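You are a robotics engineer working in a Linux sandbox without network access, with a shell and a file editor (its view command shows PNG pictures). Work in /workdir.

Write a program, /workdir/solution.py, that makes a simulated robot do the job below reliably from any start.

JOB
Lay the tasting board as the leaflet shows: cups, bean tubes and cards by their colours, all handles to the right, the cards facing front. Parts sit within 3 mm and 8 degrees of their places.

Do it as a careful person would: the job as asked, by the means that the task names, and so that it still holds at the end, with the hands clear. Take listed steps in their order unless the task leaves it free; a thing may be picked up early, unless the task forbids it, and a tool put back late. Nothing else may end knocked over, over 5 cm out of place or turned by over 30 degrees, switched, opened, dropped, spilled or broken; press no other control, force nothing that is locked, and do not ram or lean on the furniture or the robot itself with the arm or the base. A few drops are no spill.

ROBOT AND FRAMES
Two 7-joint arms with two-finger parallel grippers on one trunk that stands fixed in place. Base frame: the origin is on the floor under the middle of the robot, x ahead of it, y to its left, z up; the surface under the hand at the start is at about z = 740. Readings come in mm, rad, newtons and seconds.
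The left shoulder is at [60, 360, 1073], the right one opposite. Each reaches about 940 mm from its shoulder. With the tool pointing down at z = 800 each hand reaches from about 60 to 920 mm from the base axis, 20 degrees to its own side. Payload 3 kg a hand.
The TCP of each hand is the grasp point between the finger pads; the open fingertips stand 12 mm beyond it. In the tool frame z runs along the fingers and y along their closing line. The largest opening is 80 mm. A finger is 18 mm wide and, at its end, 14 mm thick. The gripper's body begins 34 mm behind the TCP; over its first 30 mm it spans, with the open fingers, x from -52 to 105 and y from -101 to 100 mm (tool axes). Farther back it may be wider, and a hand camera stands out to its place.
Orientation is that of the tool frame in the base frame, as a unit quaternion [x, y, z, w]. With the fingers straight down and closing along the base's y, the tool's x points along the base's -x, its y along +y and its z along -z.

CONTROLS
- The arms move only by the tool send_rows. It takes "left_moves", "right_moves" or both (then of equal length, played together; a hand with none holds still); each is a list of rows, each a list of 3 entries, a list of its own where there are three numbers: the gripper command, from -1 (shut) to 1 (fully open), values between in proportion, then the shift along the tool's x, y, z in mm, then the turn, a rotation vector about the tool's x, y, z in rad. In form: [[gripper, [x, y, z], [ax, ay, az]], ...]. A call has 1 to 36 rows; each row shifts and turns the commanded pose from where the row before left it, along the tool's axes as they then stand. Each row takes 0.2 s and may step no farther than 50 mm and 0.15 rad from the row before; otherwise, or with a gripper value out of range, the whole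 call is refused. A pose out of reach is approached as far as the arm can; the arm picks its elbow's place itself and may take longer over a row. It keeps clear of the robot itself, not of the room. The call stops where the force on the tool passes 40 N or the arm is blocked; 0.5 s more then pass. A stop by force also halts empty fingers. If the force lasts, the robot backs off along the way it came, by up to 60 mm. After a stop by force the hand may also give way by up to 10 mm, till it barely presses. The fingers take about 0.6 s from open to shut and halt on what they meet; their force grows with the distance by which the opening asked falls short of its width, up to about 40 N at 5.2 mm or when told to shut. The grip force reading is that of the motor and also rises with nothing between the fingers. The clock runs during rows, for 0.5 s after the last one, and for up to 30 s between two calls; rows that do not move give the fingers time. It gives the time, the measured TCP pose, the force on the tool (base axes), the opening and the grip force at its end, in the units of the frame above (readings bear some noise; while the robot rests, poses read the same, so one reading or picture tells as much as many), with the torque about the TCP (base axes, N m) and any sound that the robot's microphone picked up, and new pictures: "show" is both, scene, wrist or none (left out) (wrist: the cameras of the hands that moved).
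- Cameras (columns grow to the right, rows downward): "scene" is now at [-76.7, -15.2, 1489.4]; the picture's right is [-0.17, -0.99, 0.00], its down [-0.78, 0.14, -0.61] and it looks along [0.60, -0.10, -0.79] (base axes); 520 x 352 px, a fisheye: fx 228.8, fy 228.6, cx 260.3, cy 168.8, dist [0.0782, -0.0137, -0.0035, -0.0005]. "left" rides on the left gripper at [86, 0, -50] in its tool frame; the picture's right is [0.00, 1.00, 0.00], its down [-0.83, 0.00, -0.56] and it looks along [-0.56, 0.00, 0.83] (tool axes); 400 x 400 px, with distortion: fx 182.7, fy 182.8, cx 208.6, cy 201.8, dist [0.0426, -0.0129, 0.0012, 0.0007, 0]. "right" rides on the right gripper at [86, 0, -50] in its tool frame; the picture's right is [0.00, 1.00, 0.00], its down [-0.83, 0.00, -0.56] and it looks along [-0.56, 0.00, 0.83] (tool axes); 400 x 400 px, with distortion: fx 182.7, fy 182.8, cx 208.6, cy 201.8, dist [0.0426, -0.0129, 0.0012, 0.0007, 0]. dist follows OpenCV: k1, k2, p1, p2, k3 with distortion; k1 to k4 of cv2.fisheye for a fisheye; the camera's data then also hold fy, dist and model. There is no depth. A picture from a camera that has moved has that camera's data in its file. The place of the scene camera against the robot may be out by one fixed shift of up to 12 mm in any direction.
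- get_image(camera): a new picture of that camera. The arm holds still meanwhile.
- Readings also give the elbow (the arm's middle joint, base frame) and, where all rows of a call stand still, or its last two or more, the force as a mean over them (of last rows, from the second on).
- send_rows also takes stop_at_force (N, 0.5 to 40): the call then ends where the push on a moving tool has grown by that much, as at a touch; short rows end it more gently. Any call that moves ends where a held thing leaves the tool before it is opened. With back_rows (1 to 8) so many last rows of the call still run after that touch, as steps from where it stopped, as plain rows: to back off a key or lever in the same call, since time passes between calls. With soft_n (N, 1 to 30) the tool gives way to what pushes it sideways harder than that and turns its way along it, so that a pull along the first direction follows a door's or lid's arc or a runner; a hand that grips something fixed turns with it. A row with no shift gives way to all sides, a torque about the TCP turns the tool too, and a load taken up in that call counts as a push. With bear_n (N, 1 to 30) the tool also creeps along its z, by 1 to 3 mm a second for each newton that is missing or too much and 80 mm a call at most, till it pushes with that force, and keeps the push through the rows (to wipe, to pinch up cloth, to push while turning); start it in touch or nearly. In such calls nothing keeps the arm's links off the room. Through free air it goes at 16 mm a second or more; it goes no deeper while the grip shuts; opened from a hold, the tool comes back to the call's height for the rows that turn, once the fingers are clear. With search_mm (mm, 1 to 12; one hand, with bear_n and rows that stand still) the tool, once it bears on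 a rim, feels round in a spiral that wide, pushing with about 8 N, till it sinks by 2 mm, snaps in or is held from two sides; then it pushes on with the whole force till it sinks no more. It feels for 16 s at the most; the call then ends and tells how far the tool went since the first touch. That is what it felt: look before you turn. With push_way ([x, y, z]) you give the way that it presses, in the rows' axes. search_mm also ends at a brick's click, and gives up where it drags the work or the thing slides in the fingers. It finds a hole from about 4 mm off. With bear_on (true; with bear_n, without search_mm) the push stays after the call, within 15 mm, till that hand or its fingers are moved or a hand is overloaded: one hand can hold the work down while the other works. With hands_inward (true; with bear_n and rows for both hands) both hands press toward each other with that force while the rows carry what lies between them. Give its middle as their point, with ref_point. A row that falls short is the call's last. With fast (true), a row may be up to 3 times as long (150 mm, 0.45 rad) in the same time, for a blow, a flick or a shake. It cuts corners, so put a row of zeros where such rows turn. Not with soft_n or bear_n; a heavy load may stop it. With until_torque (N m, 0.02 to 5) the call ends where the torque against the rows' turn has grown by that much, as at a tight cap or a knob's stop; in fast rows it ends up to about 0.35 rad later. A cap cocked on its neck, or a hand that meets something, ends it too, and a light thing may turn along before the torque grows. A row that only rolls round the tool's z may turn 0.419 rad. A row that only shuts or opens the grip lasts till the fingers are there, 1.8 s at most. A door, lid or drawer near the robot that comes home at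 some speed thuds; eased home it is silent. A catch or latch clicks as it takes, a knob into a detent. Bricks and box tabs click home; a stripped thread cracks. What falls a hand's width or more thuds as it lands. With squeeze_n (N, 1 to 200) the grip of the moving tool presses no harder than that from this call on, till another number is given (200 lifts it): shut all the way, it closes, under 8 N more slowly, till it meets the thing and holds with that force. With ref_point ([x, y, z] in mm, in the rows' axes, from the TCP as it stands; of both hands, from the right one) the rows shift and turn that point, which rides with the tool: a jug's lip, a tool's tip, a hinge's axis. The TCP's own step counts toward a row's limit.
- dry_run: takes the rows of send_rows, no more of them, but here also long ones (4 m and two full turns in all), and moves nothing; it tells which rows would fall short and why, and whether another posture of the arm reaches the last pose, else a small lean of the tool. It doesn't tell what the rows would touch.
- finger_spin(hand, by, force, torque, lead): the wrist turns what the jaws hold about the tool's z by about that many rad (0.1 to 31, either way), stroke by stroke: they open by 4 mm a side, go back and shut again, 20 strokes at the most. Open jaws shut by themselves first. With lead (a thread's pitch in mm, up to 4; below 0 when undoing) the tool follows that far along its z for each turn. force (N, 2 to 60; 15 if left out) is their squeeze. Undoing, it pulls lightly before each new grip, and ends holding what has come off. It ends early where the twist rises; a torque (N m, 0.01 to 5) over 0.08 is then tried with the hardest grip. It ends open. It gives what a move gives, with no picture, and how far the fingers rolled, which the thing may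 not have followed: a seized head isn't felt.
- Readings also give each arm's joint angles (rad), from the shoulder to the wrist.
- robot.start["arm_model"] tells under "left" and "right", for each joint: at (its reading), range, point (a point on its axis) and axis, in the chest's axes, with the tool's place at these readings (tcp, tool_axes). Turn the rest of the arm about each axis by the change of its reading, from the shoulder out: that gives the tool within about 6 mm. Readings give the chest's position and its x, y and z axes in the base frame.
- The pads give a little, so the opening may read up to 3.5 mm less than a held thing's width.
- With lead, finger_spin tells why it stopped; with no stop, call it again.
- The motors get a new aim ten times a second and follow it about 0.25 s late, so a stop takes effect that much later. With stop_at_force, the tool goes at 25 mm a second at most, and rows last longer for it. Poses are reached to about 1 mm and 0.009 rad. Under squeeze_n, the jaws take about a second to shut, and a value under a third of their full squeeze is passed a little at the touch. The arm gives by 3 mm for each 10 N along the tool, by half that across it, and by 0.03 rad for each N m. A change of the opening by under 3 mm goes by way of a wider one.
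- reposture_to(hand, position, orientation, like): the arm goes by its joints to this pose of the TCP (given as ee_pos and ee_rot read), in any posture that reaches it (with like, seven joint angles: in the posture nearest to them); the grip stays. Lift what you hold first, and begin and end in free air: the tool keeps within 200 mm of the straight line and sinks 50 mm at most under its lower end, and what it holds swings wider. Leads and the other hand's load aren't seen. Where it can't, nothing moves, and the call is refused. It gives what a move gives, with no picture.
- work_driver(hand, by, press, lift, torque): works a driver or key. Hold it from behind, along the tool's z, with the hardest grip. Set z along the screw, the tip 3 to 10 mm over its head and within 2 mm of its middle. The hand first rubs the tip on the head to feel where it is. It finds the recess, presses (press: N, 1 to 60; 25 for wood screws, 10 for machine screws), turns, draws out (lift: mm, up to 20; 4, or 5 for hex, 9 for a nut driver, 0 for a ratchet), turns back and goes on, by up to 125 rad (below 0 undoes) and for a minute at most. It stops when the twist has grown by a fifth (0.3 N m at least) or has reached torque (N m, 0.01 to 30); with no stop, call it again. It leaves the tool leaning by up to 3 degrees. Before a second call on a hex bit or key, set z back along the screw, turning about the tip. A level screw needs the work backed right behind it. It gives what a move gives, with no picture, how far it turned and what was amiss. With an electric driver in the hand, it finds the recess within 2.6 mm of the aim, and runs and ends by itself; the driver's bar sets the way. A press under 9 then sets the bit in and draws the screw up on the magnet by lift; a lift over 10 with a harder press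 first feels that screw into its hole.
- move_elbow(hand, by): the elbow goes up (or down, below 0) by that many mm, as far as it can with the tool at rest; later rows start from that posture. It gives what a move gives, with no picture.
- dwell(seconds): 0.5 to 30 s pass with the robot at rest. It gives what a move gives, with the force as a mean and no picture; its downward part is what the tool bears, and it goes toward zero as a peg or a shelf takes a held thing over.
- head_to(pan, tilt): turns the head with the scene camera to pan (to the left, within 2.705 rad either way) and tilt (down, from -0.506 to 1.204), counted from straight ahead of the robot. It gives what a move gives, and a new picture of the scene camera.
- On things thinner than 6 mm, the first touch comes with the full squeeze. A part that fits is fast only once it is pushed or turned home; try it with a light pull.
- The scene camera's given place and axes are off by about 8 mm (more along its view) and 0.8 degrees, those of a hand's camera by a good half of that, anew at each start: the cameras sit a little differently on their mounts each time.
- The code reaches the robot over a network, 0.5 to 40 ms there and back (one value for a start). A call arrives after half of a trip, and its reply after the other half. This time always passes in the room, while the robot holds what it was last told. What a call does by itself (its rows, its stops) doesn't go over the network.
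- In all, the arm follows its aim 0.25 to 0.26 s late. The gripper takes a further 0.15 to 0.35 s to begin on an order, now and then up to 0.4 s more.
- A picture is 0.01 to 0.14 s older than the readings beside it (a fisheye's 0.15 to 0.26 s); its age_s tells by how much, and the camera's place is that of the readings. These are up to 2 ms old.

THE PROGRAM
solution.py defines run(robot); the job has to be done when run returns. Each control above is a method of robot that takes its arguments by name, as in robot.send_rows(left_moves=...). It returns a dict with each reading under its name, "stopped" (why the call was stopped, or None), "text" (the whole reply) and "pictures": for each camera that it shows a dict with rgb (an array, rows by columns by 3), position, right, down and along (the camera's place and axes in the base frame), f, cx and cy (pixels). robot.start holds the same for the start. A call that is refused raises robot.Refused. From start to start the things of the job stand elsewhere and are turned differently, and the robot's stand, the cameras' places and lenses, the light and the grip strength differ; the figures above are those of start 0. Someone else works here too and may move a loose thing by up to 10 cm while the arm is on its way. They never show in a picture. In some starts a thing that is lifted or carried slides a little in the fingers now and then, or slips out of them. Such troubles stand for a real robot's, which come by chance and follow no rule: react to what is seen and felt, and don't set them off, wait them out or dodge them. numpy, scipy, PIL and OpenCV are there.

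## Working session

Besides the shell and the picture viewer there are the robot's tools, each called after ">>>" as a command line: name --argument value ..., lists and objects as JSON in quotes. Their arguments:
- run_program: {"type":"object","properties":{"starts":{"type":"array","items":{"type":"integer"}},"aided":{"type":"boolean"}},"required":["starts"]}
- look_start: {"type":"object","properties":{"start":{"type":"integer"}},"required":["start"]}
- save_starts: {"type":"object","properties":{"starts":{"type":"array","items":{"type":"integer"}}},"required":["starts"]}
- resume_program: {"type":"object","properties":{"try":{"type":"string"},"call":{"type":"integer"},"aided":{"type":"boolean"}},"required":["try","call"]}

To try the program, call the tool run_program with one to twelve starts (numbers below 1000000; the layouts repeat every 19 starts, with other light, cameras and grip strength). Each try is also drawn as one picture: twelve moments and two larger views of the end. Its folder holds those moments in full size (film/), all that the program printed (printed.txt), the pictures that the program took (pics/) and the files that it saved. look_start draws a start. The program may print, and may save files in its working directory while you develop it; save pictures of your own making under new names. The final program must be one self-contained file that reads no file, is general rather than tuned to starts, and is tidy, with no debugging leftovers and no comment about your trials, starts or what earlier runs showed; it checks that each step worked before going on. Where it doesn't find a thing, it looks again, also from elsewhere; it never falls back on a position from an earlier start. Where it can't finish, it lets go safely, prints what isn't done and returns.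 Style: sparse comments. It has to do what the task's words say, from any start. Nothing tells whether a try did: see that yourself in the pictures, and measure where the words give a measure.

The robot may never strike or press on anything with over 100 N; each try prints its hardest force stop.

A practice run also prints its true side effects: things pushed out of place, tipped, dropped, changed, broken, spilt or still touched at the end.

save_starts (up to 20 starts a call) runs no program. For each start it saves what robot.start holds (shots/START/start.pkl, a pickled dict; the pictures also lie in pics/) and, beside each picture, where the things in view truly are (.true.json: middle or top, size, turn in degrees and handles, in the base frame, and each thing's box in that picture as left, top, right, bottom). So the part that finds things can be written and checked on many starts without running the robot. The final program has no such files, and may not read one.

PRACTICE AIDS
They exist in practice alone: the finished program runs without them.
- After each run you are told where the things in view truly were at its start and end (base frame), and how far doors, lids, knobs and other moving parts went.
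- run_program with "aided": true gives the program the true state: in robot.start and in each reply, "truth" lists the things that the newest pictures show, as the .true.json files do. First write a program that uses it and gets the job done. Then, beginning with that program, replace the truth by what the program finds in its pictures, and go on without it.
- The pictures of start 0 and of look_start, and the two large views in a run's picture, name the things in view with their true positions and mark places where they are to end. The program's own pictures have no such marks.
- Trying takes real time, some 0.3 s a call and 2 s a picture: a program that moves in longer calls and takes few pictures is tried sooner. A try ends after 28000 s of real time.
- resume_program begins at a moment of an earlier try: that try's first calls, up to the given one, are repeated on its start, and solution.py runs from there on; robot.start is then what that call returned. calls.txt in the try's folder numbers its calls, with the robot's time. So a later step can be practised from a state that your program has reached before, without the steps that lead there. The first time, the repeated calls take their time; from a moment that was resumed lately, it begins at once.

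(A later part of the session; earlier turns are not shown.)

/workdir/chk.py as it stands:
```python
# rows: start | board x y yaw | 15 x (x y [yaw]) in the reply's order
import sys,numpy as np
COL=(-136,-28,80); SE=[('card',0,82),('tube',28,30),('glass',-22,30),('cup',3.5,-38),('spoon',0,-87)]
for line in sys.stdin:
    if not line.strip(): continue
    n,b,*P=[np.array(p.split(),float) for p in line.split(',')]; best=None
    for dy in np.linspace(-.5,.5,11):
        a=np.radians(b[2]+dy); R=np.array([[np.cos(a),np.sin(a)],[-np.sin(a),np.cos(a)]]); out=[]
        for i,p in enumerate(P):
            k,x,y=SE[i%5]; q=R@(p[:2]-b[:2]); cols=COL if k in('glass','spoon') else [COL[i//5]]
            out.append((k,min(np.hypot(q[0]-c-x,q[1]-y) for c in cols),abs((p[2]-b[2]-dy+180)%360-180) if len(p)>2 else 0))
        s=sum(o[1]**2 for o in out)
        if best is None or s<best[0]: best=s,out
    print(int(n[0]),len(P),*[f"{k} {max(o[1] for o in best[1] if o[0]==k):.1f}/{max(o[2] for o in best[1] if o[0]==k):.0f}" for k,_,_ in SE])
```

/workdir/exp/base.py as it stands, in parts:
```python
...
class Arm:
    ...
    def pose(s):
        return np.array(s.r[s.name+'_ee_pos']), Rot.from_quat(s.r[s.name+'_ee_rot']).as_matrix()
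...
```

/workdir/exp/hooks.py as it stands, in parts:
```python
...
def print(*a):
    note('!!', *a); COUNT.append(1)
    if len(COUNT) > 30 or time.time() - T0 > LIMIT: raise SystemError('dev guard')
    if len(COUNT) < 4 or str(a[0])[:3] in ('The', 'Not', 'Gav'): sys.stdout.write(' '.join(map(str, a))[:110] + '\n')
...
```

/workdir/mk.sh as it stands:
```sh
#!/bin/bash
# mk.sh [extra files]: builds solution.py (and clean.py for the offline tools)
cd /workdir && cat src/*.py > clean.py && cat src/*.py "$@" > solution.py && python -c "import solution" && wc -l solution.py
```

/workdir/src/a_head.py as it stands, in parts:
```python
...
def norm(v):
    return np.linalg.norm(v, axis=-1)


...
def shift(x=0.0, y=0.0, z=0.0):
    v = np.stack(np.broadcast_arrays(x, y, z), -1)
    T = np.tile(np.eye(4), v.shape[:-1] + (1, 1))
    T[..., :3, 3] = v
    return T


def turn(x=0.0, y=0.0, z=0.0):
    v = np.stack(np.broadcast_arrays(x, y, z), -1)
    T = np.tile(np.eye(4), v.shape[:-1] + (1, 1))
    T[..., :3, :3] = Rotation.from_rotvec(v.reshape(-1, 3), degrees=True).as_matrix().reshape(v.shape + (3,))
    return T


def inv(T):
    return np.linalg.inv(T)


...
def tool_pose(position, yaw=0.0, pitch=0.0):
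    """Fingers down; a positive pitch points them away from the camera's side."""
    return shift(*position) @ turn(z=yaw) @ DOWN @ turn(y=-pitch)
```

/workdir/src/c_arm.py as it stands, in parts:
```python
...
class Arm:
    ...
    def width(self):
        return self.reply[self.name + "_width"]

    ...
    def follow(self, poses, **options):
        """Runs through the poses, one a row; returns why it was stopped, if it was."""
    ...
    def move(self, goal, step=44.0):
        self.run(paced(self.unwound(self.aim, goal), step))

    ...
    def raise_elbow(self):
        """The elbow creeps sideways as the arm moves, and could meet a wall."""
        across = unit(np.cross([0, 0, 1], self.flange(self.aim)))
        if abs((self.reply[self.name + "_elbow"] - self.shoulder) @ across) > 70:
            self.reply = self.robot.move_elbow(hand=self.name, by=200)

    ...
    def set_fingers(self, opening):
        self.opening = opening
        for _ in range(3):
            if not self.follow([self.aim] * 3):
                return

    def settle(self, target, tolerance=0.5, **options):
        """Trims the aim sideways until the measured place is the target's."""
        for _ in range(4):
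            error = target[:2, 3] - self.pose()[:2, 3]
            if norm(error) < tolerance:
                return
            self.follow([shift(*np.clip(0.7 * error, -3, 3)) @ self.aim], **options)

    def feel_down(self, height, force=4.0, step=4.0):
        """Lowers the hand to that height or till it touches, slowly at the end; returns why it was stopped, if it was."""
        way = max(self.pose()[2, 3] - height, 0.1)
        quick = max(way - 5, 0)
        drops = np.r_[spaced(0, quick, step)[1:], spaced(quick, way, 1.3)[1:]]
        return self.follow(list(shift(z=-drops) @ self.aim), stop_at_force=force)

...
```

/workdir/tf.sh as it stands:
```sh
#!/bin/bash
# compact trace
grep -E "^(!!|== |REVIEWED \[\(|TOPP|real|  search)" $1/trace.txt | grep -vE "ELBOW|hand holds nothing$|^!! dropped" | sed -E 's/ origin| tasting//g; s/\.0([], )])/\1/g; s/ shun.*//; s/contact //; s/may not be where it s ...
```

>>> run_program --starts '[105,110,111,112,113,114,115,116]' --aided true

```text
start 105: the program ran to its end; ended at 885 s after 579 calls; force stops 0; side effects: none; picture: runs/044_start105/film.png
truly, at the start (base frame, mm): tasting board middle [610.0, -40.0, 752.0], turned -90.0 degrees; red origin card middle [600.0, -322.0, 779.0], turned -89.0 degrees; red bean tube middle [711.0, -398.0, 791.0], turned -89.0 degrees; small water glass middle [485.0, 207.0, 784.0], turned 15.0 degrees; red tasting cup middle [660.0, 337.0, 774.0], turned -73.0 degrees; tasting spoon middle [490.0, -463.0, 759.0], turned 1.0 degrees; green origin card middle [720.0, -319.0, 779.0], turned -89.0 degrees; green bean tube middle [501.0, -403.0, 791.0], turned -89.0 degrees; small water glass middle [427.0, -9.0, 776.0], turned 26.0 degrees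; green tasting cup middle [471.0, 347.0, 774.0], turned -108.0 degrees; tasting spoon middle [608.0, -460.0, 759.0], turned 1.0 degrees; blue origin card middle [480.0, -325.0, 779.0], turned -89.0 degrees; blue bean tube middle [606.0, -401.0, 791.0], turned -89.0 degrees; small water glass middle [631.0, 236.0, 784.0], turned -93.0 degrees; blue tasting cup middle [570.0, 343.0, 774.0], turned -58.0 degrees; tasting spoon middle [726.0, -457.0, 759.0], turned 1.0 degrees
truly, at the end (base frame, mm): tasting board middle [610.0, -40.0, 752.0], turned -90.0 degrees; red origin card middle [691.0, 96.0, 781.0], turned -90.0 degrees; red bean tube middle [639.0, 68.0, 789.0], turned -43.0 degrees; small water glass middle [641.0, -98.0, 790.0], turned 0.0 degrees; red tasting cup middle [572.0, 93.0, 780.0], turned -90.0 degrees; tasting spoon middle [524.0, 95.0, 764.0], turned -91.0 degrees; green origin card middle [691.0, -12.0, 781.0], turned -90.0 degrees; green bean tube middle [640.0, -40.0, 789.0], turned -59.0 degrees; small water glass middle [640.0, 10.0, 790.0], turned 38.0 degrees; green tasting cup middle [572.0, -15.0, 780.0], turned -90.0 degrees; tasting spoon middle [523.0, -11.0, 764.0], turned -90.0 degrees; blue origin card middle [692.0, -120.0, 781.0], turned -90.0 degrees; blue bean tube middle [639.0, -148.0, 789.0], turned -58.0 degrees; small water glass middle [639.0, 118.0, 790.0], turned -108.0 degrees; blue tasting cup middle [572.0, -123.0, 780.0], turned -90.0 degrees; tasting spoon middle [523.0, -120.0, 764.0], turned -90.0 degrees
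the left hand holds nothing
the left arm stopped: stopped in row 19 (left hand): the held thing left the tool; the commanded pose is now t
the spoon may not be where it should be
The board is laid.

start 110: the program ran to its end; ended at 1076 s after 685 calls; force stops 0; side effects: none; picture: runs/044_start110/film.png
truly, at the start (base frame, mm): tasting board middle [623.0, -90.0, 752.0], turned 99.0 degrees; red origin card middle [608.0, -363.0, 779.0], turned -90.0 degrees; red bean tube middle [719.0, -442.0, 791.0], turned -90.0 degrees; small water glass middle [435.0, 179.0, 784.0], turned 59.0 degrees; red tasting cup middle [665.0, 308.0, 774.0], turned -73.0 degrees; tasting spoon middle [496.0, -501.0, 759.0], turned 0.0 degrees; green origin card middle [728.0, -363.0, 779.0], turned -90.0 degrees; green bean tube middle [509.0, -442.0, 791.0], turned -90.0 degrees; small water glass middle [555.0, 211.0, 784.0], turned -93.0 degrees; green tasting cup middle [476.0, 317.0, 774.0], turned -108.0 degrees; tasting spoon middle [614.0, -501.0, 759.0], turned 0.0 degrees; blue origin card middle [488.0, -363.0, 779.0], turned -90.0 degrees; blue bean tube middle [614.0, -442.0, 791.0], turned -90.0 degrees; small water glass middle [637.0, 208.0, 784.0], turned -93.0 degrees; blue tasting cup middle [575.0, 313.0, 774.0], turned -58.0 degrees; tasting spoon middle [732.0, -501.0, 759.0], turned 0.0 degrees
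truly, at the end (base frame, mm): tasting board middle [623.0, -90.0, 752.0], turned 99.0 degrees; red origin card middle [564.0, -238.0, 781.0], turned 99.0 degrees; red bean tube middle [612.0, -201.0, 789.0], turned -65.0 degrees; small water glass middle [584.0, -38.0, 790.0], turned 39.0 degrees; red tasting cup middle [682.0, -215.0, 780.0], turned 98.0 degrees; tasting spoon middle [696.0, 3.0, 764.0], turned 99.0 degrees; green origin card middle [547.0, -132.0, 781.0], turned 100.0 degrees; green bean tube middle [593.0, -94.0, 789.0], turned -51.0 degrees; small water glass middle [601.0, -145.0, 790.0], turned -131.0 degrees; green tasting cup middle [665.0, -109.0, 780.0], turned 98.0 degrees; tasting spoon middle [713.0, -104.0, 764.0], turned 100.0 degrees; blue origin card middle [529.0, -24.0, 781.0], turned 99.0 degrees; blue bean tube middle [576.0, 11.0, 789.0], turned -50.0 degrees; small water glass middle [618.0, -250.0, 790.0], turned -83.0 degrees; blue tasting cup middle [648.0, -2.0, 780.0], turned 99.0 degrees; tasting spoon middle [731.0, -210.0, 764.0], turned 99.0 degrees
the glass may not be where it should be
The board is laid.

start 111: the program ran to its end; ended at 934 s after 621 calls; force stops 0; side effects: none; picture: runs/044_start111/film.png
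truly, at the start (base frame, mm): tasting board middle [560.0, 60.0, 752.0], turned -90.0 degrees; red origin card middle [517.0, -221.0, 779.0], turned -88.0 degrees; red bean tube middle [629.0, -297.0, 791.0], turned -88.0 degrees; small water glass middle [397.0, -37.0, 776.0], turned -150.0 degrees; red tasting cup middle [581.0, 456.0, 774.0], turned -69.0 degrees; tasting spoon middle [408.0, -362.0, 759.0], turned 2.0 degrees; green origin card middle [637.0, -217.0, 779.0], turned -88.0 degrees; green bean tube middle [419.0, -303.0, 791.0], turned -88.0 degrees; small water glass middle [376.0, 50.0, 776.0], turned 135.0 degrees; green tasting cup middle [380.0, 438.0, 774.0], turned -70.0 degrees; tasting spoon middle [526.0, -359.0, 759.0], turned 2.0 degrees; blue origin card middle [397.0, -225.0, 779.0], turned -88.0 degrees; blue bean tube middle [524.0, -300.0, 791.0], turned -88.0 degrees; small water glass middle [380.0, 246.0, 776.0], turned 148.0 degrees; blue tasting cup middle [491.0, 456.0, 774.0], turned -54.0 degrees; tasting spoon middle [644.0, -355.0, 759.0], turned 2.0 degrees
truly, at the end (base frame, mm): tasting board middle [560.0, 60.0, 752.0], turned -90.0 degrees; red origin card middle [642.0, 196.0, 781.0], turned -90.0 degrees; red bean tube middle [589.0, 168.0, 789.0], turned -43.0 degrees; small water glass middle [591.0, 2.0, 790.0], turned -165.0 degrees; red tasting cup middle [521.0, 193.0, 780.0], turned -90.0 degrees; tasting spoon middle [474.0, 89.0, 764.0], turned -90.0 degrees; green origin card middle [641.0, 88.0, 781.0], turned -90.0 degrees; green bean tube middle [590.0, 61.0, 789.0], turned -58.0 degrees; small water glass middle [590.0, 110.0, 790.0], turned 165.0 degrees; green tasting cup middle [521.0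, 85.0, 780.0], turned -90.0 degrees; tasting spoon middle [473.0, 197.0, 764.0], turned -90.0 degrees; blue origin card middle [642.0, -20.0, 781.0], turned -90.0 degrees; blue bean tube middle [589.0, -48.0, 789.0], turned -58.0 degrees; small water glass middle [590.0, 219.0, 790.0], turned 163.0 degrees; blue tasting cup middle [522.0, -23.0, 780.0], turned -90.0 degrees; tasting spoon middle [473.0, -20.0, 764.0], turned -90.0 degrees
the red card may not be where it should be
The board is laid.

start 112: the program ran to its end; ended at 855 s after 568 calls; force stops 1, the hardest at 40 N; side effects: none; picture: runs/044_start112/film.png
truly, at the start (base frame, mm): tasting board middle [616.0, -29.0, 752.0], turned -86.0 degrees; red origin card middle [586.0, -325.0, 779.0], turned -87.0 degrees; red bean tube middle [719.0, -414.0, 791.0], turned -71.0 degrees; small water glass middle [419.0, 156.0, 776.0], turned -84.0 degrees; red tasting cup middle [662.0, 370.0, 774.0], turned -66.0 degrees; tasting spoon middle [481.0, -468.0, 759.0], turned 3.0 degrees; green origin card middle [706.0, -319.0, 779.0], turned -87.0 degrees; green bean tube middle [491.0, -409.0, 791.0], turned -87.0 degrees; small water glass middle [560.0, 274.0, 784.0], turned -47.0 degrees; green tasting cup middle [456.0, 356.0, 774.0], turned -100.0 degrees; tasting spoon middle [599.0, -462.0, 759.0], turned 3.0 degrees; blue origin card middle [467.0, -331.0, 779.0], turned -87.0 degrees; blue bean tube middle [596.0, -403.0, 791.0], turned -87.0 degrees; small water glass middle [444.0, 81.0, 776.0], turned 72.0 degrees; blue tasting cup middle [554.0, 366.0, 774.0], turned -50.0 degrees; tasting spoon middle [716.0, -456.0, 759.0], turned 3.0 degrees
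truly, at the end (base frame, mm): tasting board middle [616.0, -29.0, 752.0], turned -86.0 degrees; red origin card middle [688.0, 112.0, 781.0], turned -86.0 degrees; red bean tube middle [639.0, 81.0, 789.0], turned -23.0 degrees; small water glass middle [650.0, -84.0, 790.0], turned -94.0 degrees; red tasting cup middle [569.0, 102.0, 780.0], turned -87.0 degrees; tasting spoon middle [527.0, -5.0, 764.0], turned -86.0 degrees; green origin card middle [696.0, 4.0, 781.0], turned -86.0 degrees; green bean tube middle [645.0, -27.0, 789.0], turned -53.0 degrees; small water glass middle [636.0, 131.0, 790.0], turned -58.0 degrees; green tasting cup middle [576.0, -6.0, 780.0], turned -86.0 degrees; tasting spoon middle [520.0, 101.0, 764.0], turned -86.0 degrees; blue origin card middle [703.0, -103.0, 781.0], turned -86.0 degrees; blue bean tube middle [653.0, -135.0, 789.0], turned -68.0 degrees; small water glass middle [642.0, 23.0, 790.0], turned 76.0 degrees; blue tasting cup middle [584.0, -114.0, 780.0], turned -86.0 degrees; tasting spoon middle [534.0, -114.0, 764.0], turned -86.0 degrees
the spoon may not be where it should be
The board is laid.

start 113: the program ran to its end; ended at 864 s after 553 calls; force stops 0; side effects: none; picture: runs/044_start113/film.png
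truly, at the start (base frame, mm): tasting board middle [559.0, 51.0, 752.0], turned -87.0 degrees; red origin card middle [559.0, -218.0, 779.0], turned -90.0 degrees; red bean tube middle [668.0, -298.0, 791.0], turned -90.0 degrees; small water glass middle [381.0, 345.0, 784.0], turned 104.0 degrees; red tasting cup middle [610.0, 444.0, 774.0], turned -70.0 degrees; tasting spoon middle [445.0, -355.0, 759.0], turned 0.0 degrees; green origin card middle [679.0, -219.0, 779.0], turned -90.0 degrees; green bean tube middle [458.0, -296.0, 791.0], turned -90.0 degrees; small water glass middle [393.0, 235.0, 776.0], turned 98.0 degrees; green tasting cup middle [421.0, 444.0, 774.0], turned -105.0 degrees; tasting spoon middle [563.0, -356.0, 759.0], turned 0.0 degrees; blue origin card middle [439.0, -217.0, 779.0], turned -90.0 degrees; blue bean tube middle [563.0, -297.0, 791.0], turned -90.0 degrees; small water glass middle [555.0, 343.0, 784.0], turned -150.0 degrees; blue tasting cup middle [520.0, 445.0, 774.0], turned -55.0 degrees; tasting spoon middle [681.0, -357.0, 759.0], turned 0.0 degrees
truly, at the end (base frame, mm): tasting board middle [559.0, 51.0, 752.0], turned -87.0 degrees; red origin card middle [634.0, 191.0, 781.0], turned -87.0 degrees; red bean tube middle [583.0, 161.0, 789.0], turned -58.0 degrees; small water glass middle [591.0, -6.0, 790.0], turned 62.0 degrees; red tasting cup middle [514.0, 182.0, 780.0], turned -87.0 degrees; tasting spoon middle [466.0, 182.0, 764.0], turned -87.0 degrees; green origin card middle [639.0, 82.0, 781.0], turned -88.0 degrees; green bean tube middle [588.0, 53.0, 789.0], turned -58.0 degrees; small water glass middle [586.0, 102.0, 790.0], turned 87.0 degrees; green tasting cup middle [520.0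, 74.0, 780.0], turned -87.0 degrees; tasting spoon middle [470.0, 76.0, 764.0], turned -87.0 degrees; blue origin card middle [644.0, -24.0, 781.0], turned -87.0 degrees; blue bean tube middle [594.0, -55.0, 789.0], turned -72.0 degrees; small water glass middle [581.0, 210.0, 790.0], turned -162.0 degrees; blue tasting cup middle [525.0, -34.0, 780.0], turned -87.0 degrees; tasting spoon middle [476.0, -35.0, 764.0], turned -87.0 degrees
The board is laid.

start 114: the program ran to its end; ended at 952 s after 653 calls; force stops 0; side effects: none; picture: runs/044_start114/film.png
truly, at the start (base frame, mm): tasting board middle [592.0, -52.0, 752.0], turned -89.0 degrees; red origin card middle [590.0, -316.0, 779.0], turned -90.0 degrees; red bean tube middle [700.0, -395.0, 791.0], turned -90.0 degrees; small water glass middle [622.0, 220.0, 784.0], turned 174.0 degrees; red tasting cup middle [683.0, 354.0, 774.0], turned 35.0 degrees; tasting spoon middle [477.0, -454.0, 759.0], turned 0.0 degrees; green origin card middle [710.0, -316.0, 779.0], turned -90.0 degrees; green bean tube middle [490.0, -395.0, 791.0], turned -90.0 degrees; small water glass middle [698.0, 260.0, 784.0], turned -35.0 degrees; green tasting cup middle [471.0, 371.0, 774.0], turned -108.0 degrees; tasting spoon middle [595.0, -454.0, 759.0], turned 0.0 degrees; blue origin card middle [470.0, -316.0, 779.0], turned -90.0 degrees; blue bean tube middle [595.0, -395.0, 791.0], turned -90.0 degrees; small water glass middle [436.0, 152.0, 776.0], turned -162.0 degrees; blue tasting cup middle [570.0, 368.0, 774.0], turned -58.0 degrees; tasting spoon middle [713.0, -454.0, 759.0], turned 0.0 degrees
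truly, at the end (base frame, mm): tasting board middle [592.0, -52.0, 752.0], turned -89.0 degrees; red origin card middle [672.0, 86.0, 781.0], turned -89.0 degrees; red bean tube middle [620.0, 57.0, 789.0], turned -44.0 degrees; small water glass middle [620.0, 106.0, 790.0], turned 161.0 degrees; red tasting cup middle [551.0, 81.0, 780.0], turned -90.0 degrees; tasting spoon middle [503.0, 82.0, 764.0], turned -89.0 degrees; green origin card middle [673.0, -23.0, 781.0], turned -89.0 degrees; green bean tube middle [622.0, -51.0, 789.0], turned -59.0 degrees; small water glass middle [623.0, -110.0, 790.0], turned -65.0 degrees; green tasting cup middle [553.0, -27.0, 780.0], turned -89.0 degrees; tasting spoon middle [503.0, -26.0, 764.0], turned -89.0 degrees; blue origin card middle [674.0, -130.0, 781.0], turned -89.0 degrees; blue bean tube middle [624.0, -159.0, 789.0], turned -74.0 degrees; small water glass middle [620.0, -2.0, 790.0], turned -175.0 degrees; blue tasting cup middle [555.0, -135.0, 780.0], turned -89.0 degrees; tasting spoon middle [505.0, -135.0, 764.0], turned -89.0 degrees
the green card may not be where it should be
the spoon may not be where it should be
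The board is laid.

start 115: the program ran to its end; ended at 801 s after 520 calls; force stops 1, the hardest at 40 N; side effects: none; picture: runs/044_start115/film.png
truly, at the start (base frame, mm): tasting board middle [556.0, 25.0, 752.0], turned -91.0 degrees; red origin card middle [527.0, -260.0, 779.0], turned -89.0 degrees; red bean tube middle [638.0, -338.0, 791.0], turned -89.0 degrees; small water glass middle [388.0, 31.0, 776.0], turned -65.0 degrees; red tasting cup middle [610.0, 394.0, 774.0], turned -70.0 degrees; tasting spoon middle [415.0, -399.0, 759.0], turned 1.0 degrees; green origin card middle [647.0, -259.0, 779.0], turned -89.0 degrees; green bean tube middle [428.0, -340.0, 791.0], turned -89.0 degrees; small water glass middle [709.0, 267.0, 784.0], turned 77.0 degrees; green tasting cup middle [421.0, 394.0, 774.0], turned -105.0 degrees; tasting spoon middle [533.0, -398.0, 759.0], turned 1.0 degrees; blue origin card middle [407.0, -261.0, 779.0], turned -89.0 degrees; blue bean tube middle [533.0, -339.0, 791.0], turned -89.0 degrees; small water glass middle [508.0, 517.0, 776.0], turned -62.0 degrees; blue tasting cup middle [520.0, 395.0, 774.0], turned -55.0 degrees; tasting spoon middle [651.0, -396.0, 759.0], turned 1.0 degrees
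truly, at the end (base frame, mm): tasting board middle [556.0, 25.0, 752.0], turned -91.0 degrees; red origin card middle [639.0, 160.0, 781.0], turned -91.0 degrees; red bean tube middle [587.0, 132.0, 789.0], turned -45.0 degrees; small water glass middle [586.0, 74.0, 790.0], turned -51.0 degrees; red tasting cup middle [520.0, 159.0, 780.0], turned -91.0 degrees; tasting spoon middle [469.0, 53.0, 764.0], turned -90.0 degrees; green origin card middle [638.0, 52.0, 781.0], turned -91.0 degrees; green bean tube middle [586.0, 25.0, 789.0], turned -60.0 degrees; small water glass middle [588.0, 183.0, 790.0], turned 61.0 degrees; green tasting cup middle [518.0, 50.0, 780.0], turned -91.0 degrees; tasting spoon middle [471.0, 163.0, 764.0], turned -91.0 degrees; blue origin card middle [636.0, -57.0, 781.0], turned -91.0 degrees; blue bean tube middle [585.0, -84.0, 789.0], turned -60.0 degrees; small water glass middle [585.0, -33.0, 790.0], turned -123.0 degrees; blue tasting cup middle [517.0, -58.0, 780.0], turned -90.0 degrees; tasting spoon middle [469.0, -53.0, 764.0], turned -91.0 degrees
The board is laid.

start 116: the program ran to its end; ended at 931 s after 608 calls; force stops 0; side effects: none; picture: runs/044_start116/film.png
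truly, at the start (base frame, mm): tasting board middle [469.0, -44.0, 752.0], turned -91.0 degrees; red origin card middle [482.0, -323.0, 779.0], turned -86.0 degrees; red bean tube middle [597.0, -395.0, 791.0], turned -86.0 degrees; small water glass middle [335.0, 265.0, 784.0], turned 37.0 degrees; red tasting cup middle [550.0, 365.0, 774.0], turned -70.0 degrees; tasting spoon middle [378.0, -468.0, 759.0], turned 4.0 degrees; green origin card middle [602.0, -315.0, 779.0], turned -86.0 degrees; green bean tube middle [388.0, -408.0, 791.0], turned -86.0 degrees; small water glass middle [521.0, 273.0, 784.0], turned 177.0 degrees; green tasting cup middle [361.0, 365.0, 774.0], turned -105.0 degrees; tasting spoon middle [496.0, -460.0, 759.0], turned 4.0 degrees; blue origin card middle [363.0, -330.0, 779.0], turned -86.0 degrees; blue bean tube middle [492.0, -401.0, 791.0], turned -86.0 degrees; small water glass middle [316.0, 94.0, 776.0], turned -80.0 degrees; blue tasting cup middle [460.0, 366.0, 774.0], turned -55.0 degrees; tasting spoon middle [614.0, -453.0, 759.0], turned 4.0 degrees
truly, at the end (base frame, mm): tasting board middle [469.0, -44.0, 752.0], turned -91.0 degrees; red origin card middle [554.0, 92.0, 781.0], turned -91.0 degrees; red bean tube middle [500.0, 63.0, 789.0], turned -42.0 degrees; small water glass middle [498.0, -103.0, 790.0], turned -40.0 degrees; red tasting cup middle [433.0, 90.0, 780.0], turned -94.0 degrees; tasting spoon middle [385.0, 95.0, 764.0], turned -90.0 degrees; green origin card middle [551.0, -18.0, 781.0], turned -91.0 degrees; green bean tube middle [499.0, -45.0, 789.0], turned -42.0 degrees; small water glass middle [503.0, 113.0, 790.0], turned 160.0 degrees; green tasting cup middle [432.0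, -18.0, 780.0], turned -91.0 degrees; tasting spoon middle [384.0, -13.0, 764.0], turned -91.0 degrees; blue origin card middle [549.0, -125.0, 781.0], turned -91.0 degrees; blue bean tube middle [497.0, -152.0, 789.0], turned -57.0 degrees; small water glass middle [500.0, 6.0, 790.0], turned -72.0 degrees; blue tasting cup middle [430.0, -126.0, 780.0], turned -91.0 degrees; tasting spoon middle [381.0, -122.0, 764.0], turned -91.0 degrees
the left hand holds nothing
the left arm stopped: stopped in row 7 (left hand): the held thing left the tool; the commanded pose is now th
something is in the way at the blue cup
The board is laid.
```

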